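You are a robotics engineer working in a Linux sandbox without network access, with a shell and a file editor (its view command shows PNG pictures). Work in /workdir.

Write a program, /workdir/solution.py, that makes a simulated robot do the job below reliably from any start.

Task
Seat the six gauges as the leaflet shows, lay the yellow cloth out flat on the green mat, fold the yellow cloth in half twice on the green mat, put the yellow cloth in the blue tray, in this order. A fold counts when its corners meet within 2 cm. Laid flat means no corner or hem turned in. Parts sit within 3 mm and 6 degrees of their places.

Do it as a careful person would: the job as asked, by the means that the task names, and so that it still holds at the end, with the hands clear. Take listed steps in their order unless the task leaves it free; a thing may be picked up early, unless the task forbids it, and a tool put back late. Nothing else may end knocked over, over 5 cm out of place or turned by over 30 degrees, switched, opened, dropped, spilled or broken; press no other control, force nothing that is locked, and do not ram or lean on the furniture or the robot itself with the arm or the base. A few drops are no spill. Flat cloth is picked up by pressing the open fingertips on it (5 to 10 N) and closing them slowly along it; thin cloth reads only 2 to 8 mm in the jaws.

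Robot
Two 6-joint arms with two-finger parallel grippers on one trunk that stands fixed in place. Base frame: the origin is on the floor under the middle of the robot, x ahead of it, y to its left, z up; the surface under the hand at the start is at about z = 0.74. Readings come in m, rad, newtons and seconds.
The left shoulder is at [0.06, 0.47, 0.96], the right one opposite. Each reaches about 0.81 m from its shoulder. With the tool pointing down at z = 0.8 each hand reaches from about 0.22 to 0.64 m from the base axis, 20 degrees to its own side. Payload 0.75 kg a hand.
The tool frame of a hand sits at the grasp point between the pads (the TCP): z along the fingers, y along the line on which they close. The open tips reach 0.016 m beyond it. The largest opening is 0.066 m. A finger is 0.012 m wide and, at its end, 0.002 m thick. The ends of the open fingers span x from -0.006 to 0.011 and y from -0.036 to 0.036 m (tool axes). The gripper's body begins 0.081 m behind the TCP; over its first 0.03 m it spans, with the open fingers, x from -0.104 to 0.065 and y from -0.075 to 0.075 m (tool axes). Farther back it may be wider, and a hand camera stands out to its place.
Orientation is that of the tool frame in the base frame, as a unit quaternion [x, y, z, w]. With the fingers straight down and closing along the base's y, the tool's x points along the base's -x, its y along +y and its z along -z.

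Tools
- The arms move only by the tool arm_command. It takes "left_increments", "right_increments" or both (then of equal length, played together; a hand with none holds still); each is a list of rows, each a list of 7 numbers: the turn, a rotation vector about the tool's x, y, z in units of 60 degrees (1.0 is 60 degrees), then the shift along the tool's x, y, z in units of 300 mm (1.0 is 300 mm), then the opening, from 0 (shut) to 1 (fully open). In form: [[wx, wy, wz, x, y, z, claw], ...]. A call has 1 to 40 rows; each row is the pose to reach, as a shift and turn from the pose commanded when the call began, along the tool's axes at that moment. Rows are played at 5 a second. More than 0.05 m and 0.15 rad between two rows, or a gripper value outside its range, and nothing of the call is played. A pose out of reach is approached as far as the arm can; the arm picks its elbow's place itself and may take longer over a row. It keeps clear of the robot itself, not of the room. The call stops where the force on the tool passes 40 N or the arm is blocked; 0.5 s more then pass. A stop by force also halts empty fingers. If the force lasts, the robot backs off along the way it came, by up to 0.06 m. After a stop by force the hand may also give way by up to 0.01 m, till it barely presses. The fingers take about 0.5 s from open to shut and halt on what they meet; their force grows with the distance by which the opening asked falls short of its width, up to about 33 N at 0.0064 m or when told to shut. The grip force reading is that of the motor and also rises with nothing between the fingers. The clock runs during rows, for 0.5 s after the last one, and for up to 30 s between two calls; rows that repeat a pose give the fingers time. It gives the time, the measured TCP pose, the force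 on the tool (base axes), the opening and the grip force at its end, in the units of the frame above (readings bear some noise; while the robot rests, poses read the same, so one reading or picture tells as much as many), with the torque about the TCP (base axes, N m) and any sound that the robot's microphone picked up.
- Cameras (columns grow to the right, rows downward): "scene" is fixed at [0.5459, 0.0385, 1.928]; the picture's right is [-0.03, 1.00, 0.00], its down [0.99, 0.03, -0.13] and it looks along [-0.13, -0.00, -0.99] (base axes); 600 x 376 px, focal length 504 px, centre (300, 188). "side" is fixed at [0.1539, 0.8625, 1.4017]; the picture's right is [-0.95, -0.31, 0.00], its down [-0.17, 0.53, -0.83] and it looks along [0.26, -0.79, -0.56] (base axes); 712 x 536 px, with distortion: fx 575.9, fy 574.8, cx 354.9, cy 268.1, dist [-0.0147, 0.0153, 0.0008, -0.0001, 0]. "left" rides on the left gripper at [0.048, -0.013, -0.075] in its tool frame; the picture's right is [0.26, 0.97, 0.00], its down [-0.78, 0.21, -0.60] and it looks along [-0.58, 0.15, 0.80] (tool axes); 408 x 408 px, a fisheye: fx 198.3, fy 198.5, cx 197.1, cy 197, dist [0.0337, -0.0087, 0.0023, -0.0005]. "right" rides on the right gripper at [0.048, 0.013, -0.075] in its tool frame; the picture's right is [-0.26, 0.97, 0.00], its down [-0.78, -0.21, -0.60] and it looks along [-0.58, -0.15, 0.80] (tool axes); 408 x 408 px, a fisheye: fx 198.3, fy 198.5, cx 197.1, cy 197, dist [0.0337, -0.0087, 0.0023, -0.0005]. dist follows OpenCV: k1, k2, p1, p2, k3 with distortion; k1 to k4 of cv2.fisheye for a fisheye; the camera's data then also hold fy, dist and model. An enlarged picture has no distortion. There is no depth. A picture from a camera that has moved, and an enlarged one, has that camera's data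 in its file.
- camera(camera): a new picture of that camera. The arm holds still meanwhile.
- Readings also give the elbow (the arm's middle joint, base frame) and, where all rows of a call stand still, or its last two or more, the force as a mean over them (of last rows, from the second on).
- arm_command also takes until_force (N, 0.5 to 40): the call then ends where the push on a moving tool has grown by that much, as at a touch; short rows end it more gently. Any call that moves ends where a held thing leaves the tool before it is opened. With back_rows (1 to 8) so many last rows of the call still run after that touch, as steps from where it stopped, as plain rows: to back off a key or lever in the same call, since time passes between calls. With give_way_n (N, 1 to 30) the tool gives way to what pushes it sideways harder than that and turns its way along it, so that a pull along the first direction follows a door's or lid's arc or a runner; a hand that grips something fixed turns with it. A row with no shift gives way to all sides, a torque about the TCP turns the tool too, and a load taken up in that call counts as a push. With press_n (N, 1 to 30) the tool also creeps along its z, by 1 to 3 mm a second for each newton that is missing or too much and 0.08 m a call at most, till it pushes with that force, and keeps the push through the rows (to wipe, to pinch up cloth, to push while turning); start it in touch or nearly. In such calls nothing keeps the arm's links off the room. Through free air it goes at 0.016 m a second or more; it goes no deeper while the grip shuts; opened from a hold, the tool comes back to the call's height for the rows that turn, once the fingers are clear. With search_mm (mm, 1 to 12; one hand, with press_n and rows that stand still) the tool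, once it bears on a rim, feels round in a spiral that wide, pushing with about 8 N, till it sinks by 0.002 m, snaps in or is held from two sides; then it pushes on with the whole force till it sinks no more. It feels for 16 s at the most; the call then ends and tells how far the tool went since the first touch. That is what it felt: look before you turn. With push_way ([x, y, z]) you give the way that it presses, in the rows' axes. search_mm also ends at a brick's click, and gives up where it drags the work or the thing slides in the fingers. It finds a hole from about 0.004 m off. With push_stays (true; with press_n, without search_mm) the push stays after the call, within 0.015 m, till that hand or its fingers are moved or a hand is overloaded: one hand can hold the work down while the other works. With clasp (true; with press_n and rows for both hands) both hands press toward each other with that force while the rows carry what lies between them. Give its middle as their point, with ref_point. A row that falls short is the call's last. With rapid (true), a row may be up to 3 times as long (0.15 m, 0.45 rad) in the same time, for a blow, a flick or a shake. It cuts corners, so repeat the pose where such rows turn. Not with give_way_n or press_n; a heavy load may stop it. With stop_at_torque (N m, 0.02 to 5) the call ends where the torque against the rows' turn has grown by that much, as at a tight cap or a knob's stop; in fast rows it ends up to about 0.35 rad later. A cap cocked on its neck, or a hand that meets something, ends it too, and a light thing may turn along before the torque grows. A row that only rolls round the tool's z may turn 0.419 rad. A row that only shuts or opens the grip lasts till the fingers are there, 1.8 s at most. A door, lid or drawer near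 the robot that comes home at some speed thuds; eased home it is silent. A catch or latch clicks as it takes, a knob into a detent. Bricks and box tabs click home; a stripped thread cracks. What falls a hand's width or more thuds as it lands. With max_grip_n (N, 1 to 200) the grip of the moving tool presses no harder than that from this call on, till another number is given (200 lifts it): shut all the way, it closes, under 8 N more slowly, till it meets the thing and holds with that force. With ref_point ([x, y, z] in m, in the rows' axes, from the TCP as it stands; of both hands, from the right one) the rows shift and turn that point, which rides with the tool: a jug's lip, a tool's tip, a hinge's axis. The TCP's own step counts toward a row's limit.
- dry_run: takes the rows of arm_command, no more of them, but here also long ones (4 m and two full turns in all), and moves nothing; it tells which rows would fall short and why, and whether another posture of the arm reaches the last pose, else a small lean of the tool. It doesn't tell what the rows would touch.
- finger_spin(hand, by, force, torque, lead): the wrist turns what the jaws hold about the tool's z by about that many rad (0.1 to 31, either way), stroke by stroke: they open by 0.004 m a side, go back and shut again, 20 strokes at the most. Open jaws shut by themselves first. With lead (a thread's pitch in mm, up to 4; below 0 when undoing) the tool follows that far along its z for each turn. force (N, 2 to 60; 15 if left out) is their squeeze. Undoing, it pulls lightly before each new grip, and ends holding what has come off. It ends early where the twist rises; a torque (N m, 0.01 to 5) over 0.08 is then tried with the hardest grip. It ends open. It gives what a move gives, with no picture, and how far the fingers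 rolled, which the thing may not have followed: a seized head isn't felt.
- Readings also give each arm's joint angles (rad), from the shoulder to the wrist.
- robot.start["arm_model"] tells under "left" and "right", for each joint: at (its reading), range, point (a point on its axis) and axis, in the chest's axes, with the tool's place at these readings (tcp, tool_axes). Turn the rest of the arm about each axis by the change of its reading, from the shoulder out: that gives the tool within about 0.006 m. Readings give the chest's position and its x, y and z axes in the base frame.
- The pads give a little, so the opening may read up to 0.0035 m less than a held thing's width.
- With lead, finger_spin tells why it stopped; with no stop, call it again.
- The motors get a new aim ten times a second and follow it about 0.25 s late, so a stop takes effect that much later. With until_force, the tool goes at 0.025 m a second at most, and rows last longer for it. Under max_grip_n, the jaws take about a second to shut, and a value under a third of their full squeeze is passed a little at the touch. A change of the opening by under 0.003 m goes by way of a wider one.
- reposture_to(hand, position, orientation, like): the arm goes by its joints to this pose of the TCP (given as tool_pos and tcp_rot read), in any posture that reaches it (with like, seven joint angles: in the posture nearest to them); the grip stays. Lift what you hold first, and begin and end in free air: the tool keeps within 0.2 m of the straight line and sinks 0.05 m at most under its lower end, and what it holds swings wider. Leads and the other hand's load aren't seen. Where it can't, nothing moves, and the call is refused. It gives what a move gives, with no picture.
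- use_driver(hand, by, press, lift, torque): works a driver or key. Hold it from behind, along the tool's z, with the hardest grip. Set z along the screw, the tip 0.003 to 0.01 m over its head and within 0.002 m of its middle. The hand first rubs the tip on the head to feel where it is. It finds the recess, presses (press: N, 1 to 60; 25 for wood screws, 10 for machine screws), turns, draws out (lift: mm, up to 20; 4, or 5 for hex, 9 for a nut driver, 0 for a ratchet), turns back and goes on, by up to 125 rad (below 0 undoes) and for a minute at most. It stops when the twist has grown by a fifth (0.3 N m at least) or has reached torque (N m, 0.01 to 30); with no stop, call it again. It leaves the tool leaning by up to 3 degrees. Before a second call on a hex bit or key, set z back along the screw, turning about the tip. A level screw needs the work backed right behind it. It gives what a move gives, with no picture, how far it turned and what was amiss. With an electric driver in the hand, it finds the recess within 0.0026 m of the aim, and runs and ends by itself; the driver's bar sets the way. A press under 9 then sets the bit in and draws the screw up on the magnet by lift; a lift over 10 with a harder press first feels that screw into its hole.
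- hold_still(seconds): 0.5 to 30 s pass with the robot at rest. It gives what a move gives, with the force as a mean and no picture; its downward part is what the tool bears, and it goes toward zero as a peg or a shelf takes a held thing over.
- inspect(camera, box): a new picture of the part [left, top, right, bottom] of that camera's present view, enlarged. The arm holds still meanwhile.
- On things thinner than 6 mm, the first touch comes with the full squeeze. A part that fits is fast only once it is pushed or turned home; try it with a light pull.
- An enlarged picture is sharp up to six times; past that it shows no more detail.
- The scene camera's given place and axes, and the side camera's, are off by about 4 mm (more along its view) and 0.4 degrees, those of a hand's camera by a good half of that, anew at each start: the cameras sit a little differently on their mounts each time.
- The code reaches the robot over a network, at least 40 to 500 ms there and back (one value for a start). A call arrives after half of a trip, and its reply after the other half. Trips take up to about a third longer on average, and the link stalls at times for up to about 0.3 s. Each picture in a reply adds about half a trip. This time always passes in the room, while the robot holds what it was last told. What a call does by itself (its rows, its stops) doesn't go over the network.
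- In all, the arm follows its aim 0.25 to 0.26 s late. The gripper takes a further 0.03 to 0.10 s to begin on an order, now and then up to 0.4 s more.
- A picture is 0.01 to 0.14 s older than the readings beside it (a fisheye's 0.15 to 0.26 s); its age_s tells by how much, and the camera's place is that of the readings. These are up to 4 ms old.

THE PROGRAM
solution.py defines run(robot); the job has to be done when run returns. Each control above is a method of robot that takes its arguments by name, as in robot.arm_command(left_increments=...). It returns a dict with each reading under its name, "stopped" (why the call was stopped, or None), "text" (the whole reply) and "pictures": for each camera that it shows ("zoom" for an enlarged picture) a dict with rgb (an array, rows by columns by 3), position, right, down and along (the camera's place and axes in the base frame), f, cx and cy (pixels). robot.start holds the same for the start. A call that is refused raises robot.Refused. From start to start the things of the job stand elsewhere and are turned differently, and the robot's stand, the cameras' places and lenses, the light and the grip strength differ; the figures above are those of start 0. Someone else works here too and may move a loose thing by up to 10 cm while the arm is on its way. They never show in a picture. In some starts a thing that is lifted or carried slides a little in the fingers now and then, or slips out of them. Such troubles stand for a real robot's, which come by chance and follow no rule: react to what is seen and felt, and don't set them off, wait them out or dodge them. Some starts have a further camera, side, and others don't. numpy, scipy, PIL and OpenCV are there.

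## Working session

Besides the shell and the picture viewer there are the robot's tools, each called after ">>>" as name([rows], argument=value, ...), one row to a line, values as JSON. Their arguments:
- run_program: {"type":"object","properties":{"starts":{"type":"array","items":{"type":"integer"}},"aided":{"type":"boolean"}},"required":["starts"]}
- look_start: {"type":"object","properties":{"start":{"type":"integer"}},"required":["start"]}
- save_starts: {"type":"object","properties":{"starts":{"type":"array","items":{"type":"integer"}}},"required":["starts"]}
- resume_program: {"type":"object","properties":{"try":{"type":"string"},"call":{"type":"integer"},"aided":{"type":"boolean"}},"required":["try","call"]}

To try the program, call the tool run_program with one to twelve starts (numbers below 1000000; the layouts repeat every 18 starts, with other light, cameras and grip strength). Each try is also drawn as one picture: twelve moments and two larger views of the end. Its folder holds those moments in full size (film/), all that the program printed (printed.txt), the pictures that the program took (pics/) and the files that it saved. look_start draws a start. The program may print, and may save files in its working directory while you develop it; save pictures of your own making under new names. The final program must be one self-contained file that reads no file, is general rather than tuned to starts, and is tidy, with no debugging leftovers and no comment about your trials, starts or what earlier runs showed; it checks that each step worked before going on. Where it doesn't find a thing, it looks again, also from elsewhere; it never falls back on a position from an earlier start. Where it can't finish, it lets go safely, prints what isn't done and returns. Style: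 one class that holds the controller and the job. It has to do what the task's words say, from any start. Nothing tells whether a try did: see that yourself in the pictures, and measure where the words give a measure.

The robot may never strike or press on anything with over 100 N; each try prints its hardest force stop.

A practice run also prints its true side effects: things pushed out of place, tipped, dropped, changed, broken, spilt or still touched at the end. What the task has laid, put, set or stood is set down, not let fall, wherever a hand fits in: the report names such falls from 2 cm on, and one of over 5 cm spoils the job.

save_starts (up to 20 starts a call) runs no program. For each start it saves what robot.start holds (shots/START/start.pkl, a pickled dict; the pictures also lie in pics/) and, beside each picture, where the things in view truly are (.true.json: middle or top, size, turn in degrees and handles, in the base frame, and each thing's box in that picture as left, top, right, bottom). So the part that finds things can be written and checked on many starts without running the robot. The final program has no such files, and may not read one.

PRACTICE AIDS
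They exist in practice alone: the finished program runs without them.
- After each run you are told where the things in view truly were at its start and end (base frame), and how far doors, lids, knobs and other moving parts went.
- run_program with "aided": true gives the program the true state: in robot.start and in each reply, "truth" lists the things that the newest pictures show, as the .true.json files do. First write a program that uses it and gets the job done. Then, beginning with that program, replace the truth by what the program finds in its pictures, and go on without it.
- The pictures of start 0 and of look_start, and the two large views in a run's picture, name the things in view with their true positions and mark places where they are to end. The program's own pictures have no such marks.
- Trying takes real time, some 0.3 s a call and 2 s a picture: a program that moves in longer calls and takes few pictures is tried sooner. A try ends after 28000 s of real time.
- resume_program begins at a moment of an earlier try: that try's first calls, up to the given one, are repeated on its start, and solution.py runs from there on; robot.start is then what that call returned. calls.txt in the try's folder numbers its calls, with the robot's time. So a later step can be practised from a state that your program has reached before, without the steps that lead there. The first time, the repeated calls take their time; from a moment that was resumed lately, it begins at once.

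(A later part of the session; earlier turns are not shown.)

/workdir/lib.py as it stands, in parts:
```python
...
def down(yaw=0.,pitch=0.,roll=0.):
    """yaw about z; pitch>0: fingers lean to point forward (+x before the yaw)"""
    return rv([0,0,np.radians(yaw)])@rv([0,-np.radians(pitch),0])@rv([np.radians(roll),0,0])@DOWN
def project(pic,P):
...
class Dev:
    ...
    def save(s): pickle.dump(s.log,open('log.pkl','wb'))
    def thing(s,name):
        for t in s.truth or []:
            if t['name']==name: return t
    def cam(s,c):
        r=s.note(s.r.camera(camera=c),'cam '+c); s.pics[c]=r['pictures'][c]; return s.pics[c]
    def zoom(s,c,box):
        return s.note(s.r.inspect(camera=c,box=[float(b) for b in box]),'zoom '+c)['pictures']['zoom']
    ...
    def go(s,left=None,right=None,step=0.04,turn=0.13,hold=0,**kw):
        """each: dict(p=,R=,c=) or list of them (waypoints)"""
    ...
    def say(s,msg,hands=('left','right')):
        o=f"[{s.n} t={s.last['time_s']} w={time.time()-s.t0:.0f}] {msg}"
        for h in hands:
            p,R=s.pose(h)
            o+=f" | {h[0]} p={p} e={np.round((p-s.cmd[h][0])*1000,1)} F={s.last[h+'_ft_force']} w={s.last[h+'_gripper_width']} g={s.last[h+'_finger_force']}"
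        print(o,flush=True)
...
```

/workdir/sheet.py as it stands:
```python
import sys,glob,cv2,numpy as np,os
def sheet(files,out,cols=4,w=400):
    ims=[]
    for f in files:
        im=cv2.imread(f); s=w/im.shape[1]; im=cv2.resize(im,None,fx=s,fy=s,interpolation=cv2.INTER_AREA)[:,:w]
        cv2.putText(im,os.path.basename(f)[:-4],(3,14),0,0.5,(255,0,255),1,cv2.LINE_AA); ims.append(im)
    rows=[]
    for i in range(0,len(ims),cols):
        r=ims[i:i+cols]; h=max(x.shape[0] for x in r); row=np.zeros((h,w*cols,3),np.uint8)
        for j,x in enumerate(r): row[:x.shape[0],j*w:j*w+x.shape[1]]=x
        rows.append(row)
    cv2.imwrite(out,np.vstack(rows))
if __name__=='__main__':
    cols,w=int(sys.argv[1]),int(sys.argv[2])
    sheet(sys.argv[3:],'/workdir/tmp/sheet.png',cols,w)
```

View /workdir/tmp/sheet.png

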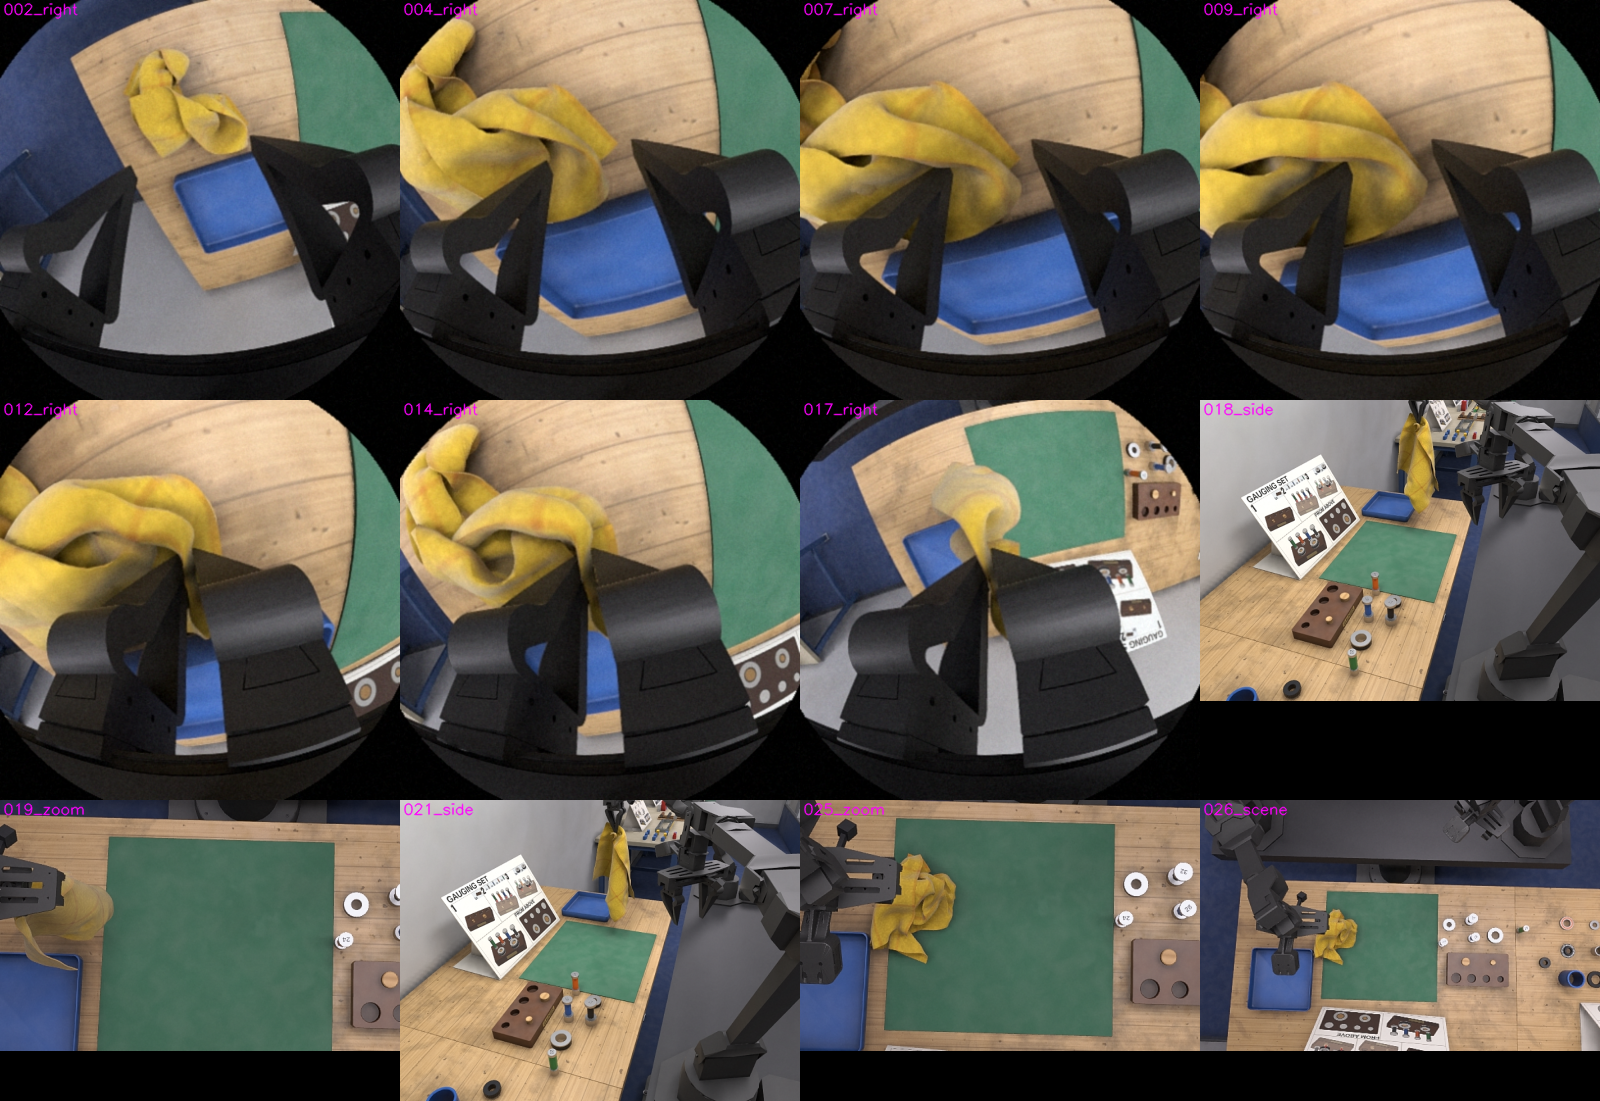

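```bash
cd /workdir; cat >> lib.py <<'EOF'

SH={'left':np.array([0.06,0.47,0.96]),'right':np.array([0.06,-0.47,0.96])}
def azim(h,p): return np.degrees(np.arctan2(p[1]-SH[h][1],p[0]-SH[h][0]))
def reach(h,p,R):
    w=np.asarray(p)-0.2*R[:,2]-SH[h]; d=np.linalg.norm(w)
    if d>0.604: return d,9
    el=np.arcsin(w[2]/d)-np.arccos((0.3**2+d*d-0.306**2)/(2*0.3*d)); a=np.arctan2(w[1],w[0])
    f=np.array([np.cos(el)*np.cos(a),np.cos(el)*np.sin(a),np.sin(el)])
    return d,np.arccos(f@R[:,2])
def lean(h,p,yaw=None,lo=0,dmax=0.575):
    if yaw is None: yaw=azim(h,p)
    for pitch in range(lo,85):
        R=down(yaw,pitch); d,b=reach(h,p,R)
        if d<dmax and b<2.05: return R
    return R
PARK={'left':dict(p=[0.15,0.22,1.06],R=down(-70)),'right':dict(p=[0.15,-0.22,1.06],R=down(70))}
def tiles(d,x0,x1,y0,y1,res=0.001):
    pic=d.pics['scene']; k=min(6,(pic['position'][2]-0.74)/pic['f']/res*1.05)
    g=np.stack(np.meshgrid(np.linspace(x0,x1,30),np.linspace(y0,y1,50),[0.74]),-1).reshape(-1,3)
    uv=project(pic,g); uv=uv[(uv>0).all(1)&(uv<[600,376]).all(1)]
    size=np.array([600,376])/k; lo=uv.min(0); n=np.ceil((uv.max(0)-lo)/size/0.96).astype(int); out=[]
    for i in range(n[0]):
        for j in range(n[1]):
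            a=np.minimum(lo+size*0.96*[i,j],[600,376]-size)
            if ((uv>a)&(uv<a+size)).all(1).sum()>3: out.append(d.zoom('scene',[*a,*(a+size)]))
    return out
EOF
cat > solution.py <<'EOF'
import sys; sys.path.insert(0,'/workdir')
from lib import *
def run(robot):
    d=Dev(robot); m=np.array(d.thing('green mat')['top']); rng=np.random.default_rng(int(m[0]*1000))
    d.go(**PARK); d.say('park'); sc=d.cam('scene')
    T=tiles(d,m[0]-0.24,m[0]+0.26,m[1]-0.56,m[1]+0.68); d.say('tiles %d'%len(T))
    shots=[]
    def pts(h):
        s=1 if h=='left' else -1
        return [(m[0]-0.1,m[1]+s*0.15,1.0),(m[0]-0.1,m[1]+s*0.35,0.92),(m[0]+0.08,m[1]+s*0.42,0.88),(m[0]+0.08,m[1]+s*0.27,0.88),(m[0]-0.15,m[1]+s*0.5,0.88),(m[0]-0.12,m[1]+s*0.25,0.88),
          (m[0]-0.15,m[1]+s*0.12,0.88),(m[0]-0.15,m[1]+s*0.12,0.80),(m[0]-0.15,m[1]+s*0.12,0.77),(m[0],m[1]+s*0.12,0.80),(m[0]+0.1,m[1]+s*0.13,0.80),(m[0]+0.1,m[1]+s*0.13,0.77),(m[0]+0.1,m[1]+s*0.13,0.88),(m[0]-0.1,m[1]+s*0.15,1.0)]
    for k,(a,b) in enumerate(zip(pts('left'),pts('right'))):
        g={}
        for h,p in(('left',a),('right',b)):
            g[h]=dict(p=p,R=lean(h,p,azim(h,p)+(rng.uniform(-25,25) if k<9 else 0),lo=int(rng.choice([0,15,30]))))
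        d.go(**g,hold=1); d.say('pose %d'%k)
        for h in g:
            if h=='left' or k%2==0 or k>6: shots.append(dict(h=h,pic=d.cam(h),r=d.log[-2]['r'] if 'left_tool_pos' in d.log[-2]['r'] else {k:v for k,v in d.last.items() if k!='pictures'},cmd=d.cmd[h]))
    d.say('end'); d.save()
    pickle.dump(dict(scene=sc,tiles=T,shots=shots,start={k:v for k,v in robot.start.items()}),open('calib.pkl','wb'))
EOF
```

```text
(no output)
```

>>> run_program(starts=[0,4,11,16], aided=true)

```text
start 0: the program ran to its end; ended at 45 s after 47 calls; force stops 1, the hardest at 40 N; side effects: none; picture: runs/004_start0/film.png
truly, at the start (base frame, m): green plug gauge middle [0.396, 0.455, 0.778], turned 117.0 degrees; orange plug gauge middle [0.449, 0.182, 0.778], turned -88.0 degrees; blue plug gauge middle [0.429, 0.287, 0.778], turned 132.0 degrees; black plug gauge middle [0.367, 0.279, 0.778], turned -102.0 degrees; small ring gauge middle [0.382, 0.208, 0.748], turned -111.0 degrees; large ring gauge middle [0.416, 0.368, 0.75], turned -20.0 degrees; yellow cloth middle [0.371, -0.418, 0.763], its own corners [[0.286, -0.414, 0.754], [0.326, -0.487, 0.742], [0.335, -0.472, 0.775], [0.435, -0.321, 0.741]], 20% lying open; green mat top [0.461, -0.03, 0.743], turned 90.0 degrees; cloth tray top [0.586, -0.365, 0.744], turned -90.0 degrees; gauge stand middle [0.536, 0.305, 0.762], turned -90.0 degrees
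truly, at the end (base frame, m): green plug gauge middle [0.396, 0.455, 0.778], turned 117.0 degrees; orange plug gauge middle [0.449, 0.182, 0.778], turned -88.0 degrees; blue plug gauge middle [0.429, 0.287, 0.778], turned 132.0 degrees; black plug gauge middle [0.367, 0.279, 0.778], turned -102.0 degrees; small ring gauge middle [0.382, 0.208, 0.748], turned -111.0 degrees; large ring gauge middle [0.416, 0.368, 0.75], turned -20.0 degrees; yellow cloth middle [0.371, -0.418, 0.763], its own corners [[0.286, -0.414, 0.754], [0.326, -0.487, 0.742], [0.335, -0.472, 0.775], [0.435, -0.321, 0.741]], 20% lying open; green mat top [0.461, -0.03, 0.743], turned 90.0 degrees; cloth tray top [0.586, -0.365, 0.744], turned -90.0 degrees; gauge stand middle [0.536, 0.305, 0.762], turned -90.0 degrees; blue tray middle [0.586, -0.365, 0.755], turned -90.0 degrees

[22 t=23.1 w=26] pose 5 | l p=[0.3403 0.223  0.8828] e=[-0.7  3.   2.8] F=[-10.3, 8.2, -1.4] w=0.066 g=0.1 | r p=[ 0.3392 -0.2825  0.8809] e=[-1.8 -2.5  0.9] F=[-9.3, -9.4, 2.2] w=0.066 g=0.1
[24 t=25.3 w=28] pose 6 | l p=[0.3111 0.0927 0.8845] e=[0.1 2.7 4.5] F=[-8.1, 11.6, -0.4] w=0.066 g=0.2 | r p=[ 0.3106 -0.1523  0.8843] e=[-0.4 -2.3  4.3] F=[-7.3, -13.1, 0.0] w=0.066 g=0.1
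[27 t=28.4 w=32] pose 7 | l p=[0.3159 0.0872 0.8081] e=[ 4.9 -2.8  8.1] F=[1.3, -2.3, 5.3] w=0.066 g=0.1 | r p=[ 0.3099 -0.1491  0.8033] e=[-1.1  0.9  3.3] F=[-10.6, -10.9, 3.0] w=0.066 g=0.0
   ! None ["right hand out of reach, approached as far as the arm can: row 7 (row 7: the arm can't take that pose from this posture; short by 0.005 m and 0.07 rad)"]
[30 t=31.4 w=36] pose 8 | l p=[0.3104 0.0897 0.7736] e=[-0.6 -0.3  3.6] F=[-8.9, 12.8, 3.3] w=0.066 g=0.0 | r p=[ 0.3167 -0.1466  0.7828] e=[ 5.7  3.4 12.8] F=[-0.9, 2.8, 3.3] w=0.066 g=0.0
[33 t=34.5 w=40] pose 9 | l p=[0.4573 0.0892 0.8017] e=[-3.7 -0.8  1.7] F=[-13.4, 12.2, 3.1] w=0.066 g=0.0 | r p=[ 0.4597 -0.1411  0.804 ] e=[-1.3  8.9  4. ] F=[-16.7, -12.1, 2.3] w=0.066 g=0.2
[36 t=36.8 w=43] pose 10 | l p=[0.5592 0.097  0.8019] e=[-1.8 -3.   1.9] F=[-13.8, 9.1, 3.0] w=0.066 g=0.0 | r p=[ 0.5608 -0.1446  0.7992] e=[-0.2 15.4 -0.8] F=[-31.9, -19.6, 1.3] w=0.066 g=0.1
[39 t=39.1 w=47] pose 11 | l p=[0.5582 0.0995 0.7631] e=[-2.8 -0.5 -6.9] F=[12.0, -10.6, 0.4] w=0.0658 g=0.1 | r p=[ 0.5621 -0.145   0.775 ] e=[ 1.1 15.   5. ] F=[7.5, 5.3, 4.8] w=0.066 g=0.0
   ! stopped in row 3 (right hand): the force on the tool passed its limit at 40 N (the readings are from after the stop); the commanded pose is now the measured one ['stops so far: 1, the hardest at 40 N', 'stopped in row 3 (right hand): the force on the tool passed its limit at 40 N (the readings are from after the stop); the commanded pose is now the measured one']
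[42 t=41.1 w=50] pose 12 | l p=[0.559  0.1013 0.7839] e=[0. 0. 0.] F=[-0.5, 1.9, 3.3] w=0.066 g=0.0 | r p=[ 0.5559 -0.1487  0.7804] e=[0. 0. 0.] F=[-29.2, -18.5, 1.2] w=0.066 g=0.0
   ! None ['stops so far: 1, the hardest at 40 N']
[45 t=44.5 w=53] pose 13 | l p=[0.3613 0.12   0.9839] e=[  0.3   0.  -16.1] F=[7.0, -5.9, -2.6] w=0.066 g=0.1 | r p=[ 0.3654 -0.18    0.9906] e=[ 4.4  0.  -9.4] F=[13.7, 11.8, 0.6] w=0.066 g=0.1
[47 t=44.5 w=56] end | l p=[0.3613 0.12   0.9839] e=[  0.3   0.  -16.1] F=[7.0, -5.9, -2.6] w=0.066 g=0.1 | r p=[ 0.3654 -0.18    0.9906] e=[ 4.4  0.  -9.4] F=[13.7, 11.8, 0.6] w=0.066 g=0.1

start 4: the program ran to its end; ended at 38 s after 49 calls; force stops 0; side effects: none; picture: runs/004_start4/film.png
truly, at the start (base frame, m): green plug gauge middle [0.548, 0.408, 0.778], turned 90.0 degrees; orange plug gauge middle [0.392, 0.222, 0.778], turned 108.0 degrees; blue plug gauge middle [0.465, 0.452, 0.778], turned -143.0 degrees; black plug gauge middle [0.409, 0.29, 0.778], turned 135.0 degrees; small ring gauge middle [0.524, 0.318, 0.748], turned 100.0 degrees; large ring gauge middle [0.52, 0.236, 0.75], turned 157.0 degrees; yellow cloth middle [0.467, -0.405, 0.766], its own corners [[0.39, -0.392, 0.777], [0.471, -0.473, 0.742], [0.438, -0.471, 0.764], [0.486, -0.292, 0.741]], 19% lying open; green mat top [0.561, -0.03, 0.743], turned 90.0 degrees; cloth tray top [0.686, -0.365, 0.744], turned -90.0 degrees
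truly, at the end (base frame, m): green plug gauge middle [0.548, 0.408, 0.778], turned 90.0 degrees; orange plug gauge middle [0.392, 0.222, 0.778], turned 108.0 degrees; blue plug gauge middle [0.465, 0.452, 0.778], turned -143.0 degrees; black plug gauge middle [0.409, 0.29, 0.778], turned 135.0 degrees; small ring gauge middle [0.524, 0.318, 0.748], turned 100.0 degrees; large ring gauge middle [0.52, 0.236, 0.75], turned 157.0 degrees; yellow cloth middle [0.467, -0.405, 0.766], its own corners [[0.39, -0.392, 0.777], [0.471, -0.473, 0.742], [0.438, -0.471, 0.764], [0.486, -0.292, 0.741]], 19% lying open; green mat top [0.561, -0.03, 0.743], turned 90.0 degrees; cloth tray top [0.686, -0.365, 0.744], turned -90.0 degrees; gauge stand middle [0.636, 0.305, 0.762], turned -90.0 degrees; blue tray middle [0.686, -0.365, 0.755], turned -90.0 degrees
se 2 | l p=[0.6383 0.3849 0.8759] e=[-2.7 -5.1 -4.1] F=[-18.3, 3.1, 3.2] w=0.066 g=0.0 | r p=[ 0.6384 -0.4442  0.8793] e=[-2.6  5.8 -0.7] F=[-18.8, 1.0, -0.4] w=0.066 g=0.0
[19 t=14.8 w=19] pose 3 | l p=[0.6412 0.2419 0.8771] e=[ 0.2  1.9 -2.9] F=[-26.0, 10.7, -2.1] w=0.066 g=0.2 | r p=[ 0.6404 -0.3011  0.8808] e=[-0.6 -1.1  0.8] F=[-22.1, -4.3, -0.7] w=0.066 g=0.1
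[21 t=17.7 w=22] pose 4 | l p=[0.4051 0.4666 0.8708] e=[-5.9 -3.4 -9.2] F=[13.9, -1.0, -3.6] w=0.066 g=0.1 | r p=[ 0.409  -0.5239  0.8722] e=[-2.   6.1 -7.8] F=[13.7, -1.2, -4.6] w=0.066 g=0.0
[24 t=20.4 w=26] pose 5 | l p=[0.4401 0.2217 0.8817] e=[-0.9  1.7  1.7] F=[-14.7, 9.2, -0.9] w=0.066 g=0.0 | r p=[ 0.4379 -0.283   0.879 ] e=[-3.1 -3.  -1. ] F=[-13.5, -6.2, -0.5] w=0.066 g=0.1
[26 t=22.3 w=28] pose 6 | l p=[0.4116 0.0931 0.8822] e=[0.6 3.1 2.2] F=[-10.6, 11.4, 1.1] w=0.066 g=0.1 | r p=[ 0.4107 -0.152   0.8835] e=[-0.3 -2.   3.5] F=[-11.6, -12.3, -1.4] w=0.066 g=0.1
[29 t=24.8 w=32] pose 7 | l p=[0.4153 0.0901 0.8077] e=[4.3 0.1 7.7] F=[2.3, -2.5, 5.2] w=0.066 g=0.0 | r p=[ 0.4107 -0.1493  0.8044] e=[-0.3  0.7  4.4] F=[-14.4, -11.9, 1.6] w=0.066 g=0.0
[32 t=27.0 w=35] pose 8 | l p=[0.4128 0.0929 0.7727] e=[1.8 2.9 2.7] F=[-6.3, 9.2, 7.7] w=0.066 g=0.1 | r p=[ 0.4082 -0.1505  0.7609] e=[-2.8 -0.5 -9.1] F=[11.6, 10.7, -5.0] w=0.0658 g=0.0
[35 t=29.1 w=39] pose 9 | l p=[0.5581 0.0871 0.802 ] e=[-2.9 -2.9  2. ] F=[-22.3, 17.1, 1.8] w=0.066 g=0.2 | r p=[ 0.5579 -0.1456  0.8033] e=[-3.1  4.4  3.3] F=[-20.6, -13.5, 2.0] w=0.066 g=0.2
[38 t=31.3 w=42] pose 10 | l p=[0.6559 0.0985 0.7996] e=[-5.1 -1.5 -0.4] F=[-22.6, 12.3, 5.1] w=0.066 g=0.0 | r p=[ 0.6562 -0.1564  0.7997] e=[-4.8  3.6 -0.3] F=[-24.4, -12.9, 4.1] w=0.066 g=0.0
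[41 t=32.9 w=44] pose 11 | l p=[0.6592 0.0977 0.7719] e=[-1.8 -2.3  1.9] F=[-11.8, 4.9, 5.8] w=0.066 g=0.2 | r p=[ 0.6594 -0.1571  0.7758] e=[-1.6  2.9  5.8] F=[0.0, 0.4, 3.7] w=0.066 g=0.0
[44 t=34.8 w=48] pose 12 | l p=[0.6586 0.1014 0.8467] e=[ -2.4   1.4 -33.3] F=[-1.7, -0.2, -7.4] w=0.066 g=0.1 | r p=[ 0.6547 -0.1586  0.8474] e=[ -6.3   1.4 -32.6] F=[-3.8, -0.7, -8.8] w=0.066 g=0.1
[47 t=37.3 w=51] pose 13 | l p=[0.4605 0.1182 0.9863] e=[ -0.5  -1.8 -13.7] F=[16.4, -10.6, -0.8] w=0.066 g=0.1 | r p=[ 0.4648 -0.1777  0.9867] e=[  3.8   2.3 -13.3] F=[20.2, 13.8, 2.8] w=0.066 g=0.1
[49 t=37.3 w=53] end | l p=[0.4605 0.1182 0.9863] e=[ -0.5  -1.8 -13.7] F=[16.4, -10.6, -0.8] w=0.066 g=0.1 | r p=[ 0.4648 -0.1777  0.9867] e=[  3.8   2.3 -13.3] F=[20.2, 13.8, 2.8] w=0.066 g=0.1

start 11: the program ran to its end; ended at 34 s after 49 calls; force stops 0; side effects: none; picture: runs/004_start11/film.png
truly, at the start (base frame, m): green plug gauge middle [0.415, 0.409, 0.778], turned 58.0 degrees; orange plug gauge middle [0.345, 0.155, 0.778], turned -159.0 degrees; blue plug gauge middle [0.331, 0.231, 0.778], turned 63.0 degrees; black plug gauge middle [0.43, 0.14, 0.778], turned 1.0 degrees; small ring gauge middle [0.335, 0.406, 0.748], turned -140.0 degrees; large ring gauge middle [0.422, 0.241, 0.75], turned 90.0 degrees; yellow cloth middle [0.362, -0.429, 0.763], its own corners [[0.284, -0.436, 0.756], [0.348, -0.496, 0.742], [0.31, -0.474, 0.768], [0.378, -0.315, 0.741]], 20% lying open; green mat top [0.461, -0.08, 0.743], turned 90.0 degrees; cloth tray top [0.586, -0.415, 0.744], turned -90.0 degrees; gauge stand middle [0.536, 0.255, 0.762], turned -90.0 degrees; blue tray middle [0.586, -0.415, 0.755], turned -90.0 degrees
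truly, at the end (base frame, m): green plug gauge middle [0.415, 0.409, 0.778], turned 58.0 degrees; orange plug gauge middle [0.345, 0.155, 0.778], turned -159.0 degrees; blue plug gauge middle [0.331, 0.231, 0.778], turned 63.0 degrees; black plug gauge middle [0.43, 0.14, 0.778], turned 2.0 degrees; small ring gauge middle [0.335, 0.406, 0.748], turned -140.0 degrees; large ring gauge middle [0.422, 0.241, 0.75], turned 90.0 degrees; yellow cloth middle [0.362, -0.429, 0.763], its own corners [[0.284, -0.436, 0.756], [0.348, -0.496, 0.742], [0.31, -0.474, 0.768], [0.378, -0.315, 0.741]], 20% lying open; green mat top [0.461, -0.08, 0.743], turned 90.0 degrees; cloth tray top [0.586, -0.415, 0.744], turned -90.0 degrees; gauge stand middle [0.536, 0.255, 0.762], turned -90.0 degrees; blue tray middle [0.586, -0.415, 0.755], turned -90.0 degrees
3.0 w=19] pose 3 | l p=[0.5405 0.1913 0.8847] e=[-0.5  1.3  4.7] F=[-22.3, 14.0, -2.9] w=0.0661 g=0.1 | r p=[ 0.5371 -0.3522  0.8831] e=[-3.9 -2.2  3.1] F=[-15.3, -7.1, 0.8] w=0.0661 g=0.2
[21 t=15.7 w=21] pose 4 | l p=[0.3112 0.4174 0.8783] e=[ 0.2 -2.6 -1.7] F=[12.0, -4.5, -2.8] w=0.0661 g=0.0 | r p=[ 0.311  -0.5746  0.8772] e=[-0.   5.4 -2.8] F=[13.0, -5.3, -6.1] w=0.0661 g=0.1
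[24 t=18.4 w=25] pose 5 | l p=[0.3401 0.1739 0.8838] e=[-0.9  3.9  3.8] F=[-9.8, 10.0, -1.0] w=0.0661 g=0.1 | r p=[ 0.3415 -0.3311  0.8822] e=[ 0.5 -1.1  2.2] F=[-8.5, -7.6, 0.7] w=0.0661 g=0.1
[26 t=20.1 w=27] pose 6 | l p=[0.3133 0.0397 0.8814] e=[ 2.3 -0.3  1.4] F=[-8.5, 15.6, -0.1] w=0.0661 g=0.0 | r p=[ 0.3129 -0.1998  0.8807] e=[1.9 0.2 0.7] F=[-7.2, -11.1, 0.7] w=0.0661 g=0.0
[29 t=22.6 w=30] pose 7 | l p=[0.3148 0.0369 0.807 ] e=[ 3.8 -3.1  7. ] F=[2.3, -3.1, 6.3] w=0.0661 g=0.1 | r p=[ 0.3118 -0.1983  0.8063] e=[0.8 1.7 6.3] F=[-9.9, -8.6, 3.7] w=0.0661 g=0.1
   ! None ["right hand out of reach, approached as far as the arm can: row 5 (row 5: the arm can't take that pose from this posture; short by 0.003 m and 0.035 rad)"]
[32 t=24.5 w=34] pose 8 | l p=[0.3111 0.0401 0.7816] e=[ 0.1  0.1 11.6] F=[-8.4, 13.7, 3.4] w=0.0661 g=0.0 | r p=[ 0.3159 -0.1965  0.7893] e=[ 4.9  3.5 19.3] F=[-0.5, 3.1, 4.6] w=0.0661 g=0.0
[35 t=26.8 w=37] pose 9 | l p=[0.4483 0.0741 0.8104] e=[-12.7  34.1  10.4] F=[-5.5, 5.5, -1.5] w=0.0661 g=0.0 | r p=[ 0.4602 -0.1858  0.8063] e=[-0.8 14.2  6.3] F=[-14.2, -10.1, 2.8] w=0.0661 g=0.1
[38 t=28.6 w=40] pose 10 | l p=[0.5474 0.1047 0.8248] e=[-13.6  54.7  24.8] F=[-14.1, 11.2, 3.2] w=0.0661 g=0.1 | r p=[ 0.5636 -0.1863  0.7981] e=[ 2.6 23.7 -1.9] F=[-30.3, -17.4, 1.1] w=0.0661 g=0.2
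[41 t=29.9 w=43] pose 11 | l p=[0.557  0.0995 0.8015] e=[-4.  49.5 31.5] F=[3.8, -2.1, 5.0] w=0.0661 g=0.0 | r p=[ 0.5641 -0.1859  0.7709] e=[ 3.1 24.1  0.9] F=[6.3, 3.8, 5.1] w=0.0661 g=0.1
[44 t=31.6 w=45] pose 12 | l p=[0.5397 0.113  0.8888] e=[-21.3  63.    8.8] F=[13.8, -12.4, -5.9] w=0.0661 g=0.1 | r p=[ 0.563  -0.1839  0.8576] e=[  2.   26.1 -22.4] F=[27.7, 17.1, -3.6] w=0.0661 g=0.1
[47 t=33.9 w=48] pose 13 | l p=[0.3333 0.1057 0.9956] e=[-27.7  35.7  -4.4] F=[9.5, -12.6, 0.5] w=0.0661 g=0.0 | r p=[ 0.3822 -0.2095  1.0039] e=[21.2 20.5  3.9] F=[15.0, 11.3, 1.4] w=0.0661 g=0.0
[49 t=33.9 w=50] end | l p=[0.3333 0.1057 0.9956] e=[-27.7  35.7  -4.4] F=[9.5, -12.6, 0.5] w=0.0661 g=0.0 | r p=[ 0.3822 -0.2095  1.0039] e=[21.2 20.5  3.9] F=[15.0, 11.3, 1.4] w=0.0661 g=0.0

start 16: the program ran to its end; ended at 36 s after 47 calls; force stops 0; side effects: none; picture: runs/004_start16/film.png
truly, at the start (base frame, m): green plug gauge middle [0.338, 0.542, 0.778], turned -98.0 degrees; orange plug gauge middle [0.459, 0.4, 0.778], turned -89.0 degrees; blue plug gauge middle [0.478, 0.529, 0.778], turned 167.0 degrees; black plug gauge middle [0.407, 0.159, 0.781], turned 106.0 degrees; small ring gauge middle [0.359, 0.411, 0.748], turned -135.0 degrees; large ring gauge middle [0.369, 0.298, 0.75], turned 19.0 degrees; yellow cloth middle [0.426, -0.344, 0.762], its own corners [[0.357, -0.362, 0.767], [0.436, -0.405, 0.742], [0.392, -0.398, 0.786], [0.451, -0.241, 0.741]], 20% lying open; green mat top [0.511, 0.02, 0.743], turned 90.0 degrees; cloth tray top [0.636, -0.315, 0.744], turned -90.0 degrees; gauge stand middle [0.586, 0.355, 0.762], turned -90.0 degrees
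truly, at the end (base frame, m): green plug gauge middle [0.338, 0.542, 0.778], turned -98.0 degrees; orange plug gauge middle [0.459, 0.4, 0.778], turned -89.0 degrees; blue plug gauge middle [0.478, 0.529, 0.778], turned 167.0 degrees; black plug gauge middle [0.517, 0.156, 0.759], turned -143.0 degrees; small ring gauge middle [0.359, 0.411, 0.748], turned -135.0 degrees; large ring gauge middle [0.369, 0.298, 0.75], turned 19.0 degrees; yellow cloth middle [0.426, -0.344, 0.762], its own corners [[0.357, -0.362, 0.767], [0.436, -0.405, 0.742], [0.392, -0.398, 0.786], [0.451, -0.241, 0.741]], 20% lying open; green mat top [0.511, 0.02, 0.743], turned 90.0 degrees; cloth tray top [0.636, -0.315, 0.744], turned -90.0 degrees; gauge stand middle [0.586, 0.355, 0.762], turned -90.0 degrees; blue tray middle [0.636, -0.315, 0.755], turned -90.0 degrees
11.0 w=14] pose 2 | l p=[0.5869 0.4356 0.8795] e=[-4.1 -4.4 -0.5] F=[-14.8, -1.5, 2.3] w=0.066 g=0.1 | r p=[ 0.5889 -0.3957  0.88  ] e=[-2.1  4.3  0. ] F=[-24.8, -3.8, -1.8] w=0.066 g=0.1
[17 t=13.0 w=18] pose 3 | l p=[0.5891 0.2907 0.879 ] e=[-1.9  0.7 -1. ] F=[-16.4, 6.5, 0.6] w=0.066 g=0.0 | r p=[ 0.5926 -0.2516  0.8754] e=[ 1.6 -1.6 -4.6] F=[16.8, 5.5, 1.5] w=0.066 g=0.1
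[19 t=15.8 w=20] pose 4 | l p=[0.3641 0.515  0.8776] e=[ 3.1 -5.  -2.4] F=[12.9, -0.1, -4.2] w=0.066 g=0.1 | r p=[ 0.3606 -0.4769  0.8741] e=[-0.4  3.1 -5.9] F=[14.8, 1.3, -5.1] w=0.066 g=0.1
[22 t=18.6 w=24] pose 5 | l p=[0.393  0.2728 0.8826] e=[2.  2.8 2.6] F=[-10.3, 7.6, -1.0] w=0.066 g=0.1 | r p=[ 0.3907 -0.2316  0.8842] e=[-0.3 -1.6  4.2] F=[-10.9, -9.6, 1.3] w=0.066 g=0.1
[24 t=20.6 w=26] pose 6 | l p=[0.3604 0.1435 0.8826] e=[-0.6  3.5  2.6] F=[-8.8, 10.7, -0.1] w=0.066 g=0.1 | r p=[ 0.3616 -0.1016  0.8845] e=[ 0.6 -1.6  4.5] F=[-11.8, -15.5, -1.9] w=0.066 g=0.1
[27 t=23.2 w=30] pose 7 | l p=[0.3652 0.1393 0.8086] e=[ 4.2 -0.7  8.6] F=[1.1, -2.3, 5.9] w=0.066 g=0.0 | r p=[ 0.3607 -0.097   0.8021] e=[-0.3  3.   2.1] F=[5.4, 6.8, 0.2] w=0.066 g=0.1
[30 t=25.6 w=34] pose 8 | l p=[0.3611 0.1405 0.7739] e=[0.1 0.5 3.9] F=[-9.7, 8.9, 3.9] w=0.066 g=0.1 | r p=[ 0.3663 -0.0975  0.7792] e=[5.3 2.5 9.2] F=[0.2, 2.2, 6.3] w=0.066 g=0.0
[33 t=27.9 w=37] pose 9 | l p=[0.5081 0.1396 0.8018] e=[-2.9 -0.4  1.8] F=[-19.9, 13.8, 1.3] w=0.066 g=0.0 | r p=[ 0.507  -0.0969  0.8063] e=[-4.   3.1  6.3] F=[-23.4, -18.6, 0.5] w=0.066 g=0.0
[36 t=30.1 w=41] pose 10 | l p=[0.6057 0.1511 0.7847] e=[ -5.3   1.1 -15.3] F=[21.1, -12.6, -5.9] w=0.066 g=0.1 | r p=[ 0.6069 -0.1096  0.7909] e=[-4.1  0.4 -9.1] F=[17.9, 12.4, -2.5] w=0.066 g=0.1
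[39 t=31.5 w=44] pose 11 | l p=[0.6102 0.1494 0.7741] e=[-0.8 -0.6  4.1] F=[-11.0, 6.2, 5.1] w=0.066 g=0.0 | r p=[ 0.6088 -0.108   0.7748] e=[-2.2  2.   4.8] F=[-15.1, -10.0, 5.8] w=0.066 g=0.1
[42 t=33.3 w=47] pose 12 | l p=[0.6074 0.1512 0.8556] e=[ -3.6   1.2 -24.4] F=[-3.1, 1.8, -8.2] w=0.066 g=0.0 | r p=[ 0.6084 -0.1102  0.8547] e=[ -2.6  -0.2 -25.3] F=[-4.2, -2.8, -9.2] w=0.066 g=0.0
[45 t=35.8 w=50] pose 13 | l p=[0.4144 0.1679 0.9906] e=[ 3.4 -2.1 -9.4] F=[13.5, -10.4, 2.0] w=0.066 g=0.2 | r p=[ 0.4139 -0.1288  0.9848] e=[  2.9   1.2 -15.2] F=[10.9, 10.2, -2.1] w=0.066 g=0.0
[47 t=35.8 w=52] end | l p=[0.4144 0.1679 0.9906] e=[ 3.4 -2.1 -9.4] F=[13.5, -10.4, 2.0] w=0.066 g=0.2 | r p=[ 0.4139 -0.1288  0.9848] e=[  2.9   1.2 -15.2] F=[10.9, 10.2, -2.1] w=0.066 g=0.0
```

```bash
cd /workdir; ls runs; tail -qn1 runs/*/printed.txt | cut -c1-60 | tail -4
```

```text
002_start0
003_start0
004_start0
004_start11
004_start16
004_start4
[47 t=44.5 w=56] end | l p=[0.3613 0.12   0.9839] e=[  0.3  
[49 t=33.9 w=50] end | l p=[0.3333 0.1057 0.9956] e=[-27.7  
[47 t=35.8 w=52] end | l p=[0.4144 0.1679 0.9906] e=[ 3.4 -2
[49 t=37.3 w=53] end | l p=[0.4605 0.1182 0.9863] e=[ -0.5  
```

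```bash
cd /workdir; cat > loc.py <<'EOF'
from lib import *
X0,Y0,RES=0.15,-0.80,0.001
NX,NY=750,1650
def grid(z=0.74,step=1):
    x=X0+RES*(np.arange(0,NX,step)+(step-1)/2); y=Y0+RES*(np.arange(0,NY,step)+(step-1)/2)
    X,Y=np.meshgrid(x,y,indexing='ij'); return np.stack([X,Y,np.full_like(X,z)],-1)
def warp(pic,P,img=None):
    uv=project(pic,P).astype(np.float32); img=pic['rgb'] if img is None else img; h,w=img.shape[:2]
    ok=(uv[...,0]>1)&(uv[...,1]>1)&(uv[...,0]<w-2)&(uv[...,1]<h-2)&((P-pic['position'])@pic['along']>0)
    return cv2.remap(img,uv[...,0],uv[...,1],cv2.INTER_LINEAR),ok
def ortho(scene,tiles):
    P=grid(); out,ok=warp(scene,P); out[~ok]=0
    for t in tiles:
        im,ok=warp(t,P); out[ok]=im[ok]
    return out
if __name__=='__main__':
    ims=[]
    for s in(0,11):
        D=pickle.load(open(f'runs/004_start{s}/calib.pkl','rb'))
        ims.append(ortho(D['scene'],D['tiles'])); print(len(D['tiles']))
    cv2.imwrite('tmp/o.png',np.vstack(ims)[...,::-1])
EOF
python3 loc.py; python3 sheet.py 6 300 $(ls runs/004_start4/pics/*left.png | tail -n +2|head -12)
```

```text
6
8
```

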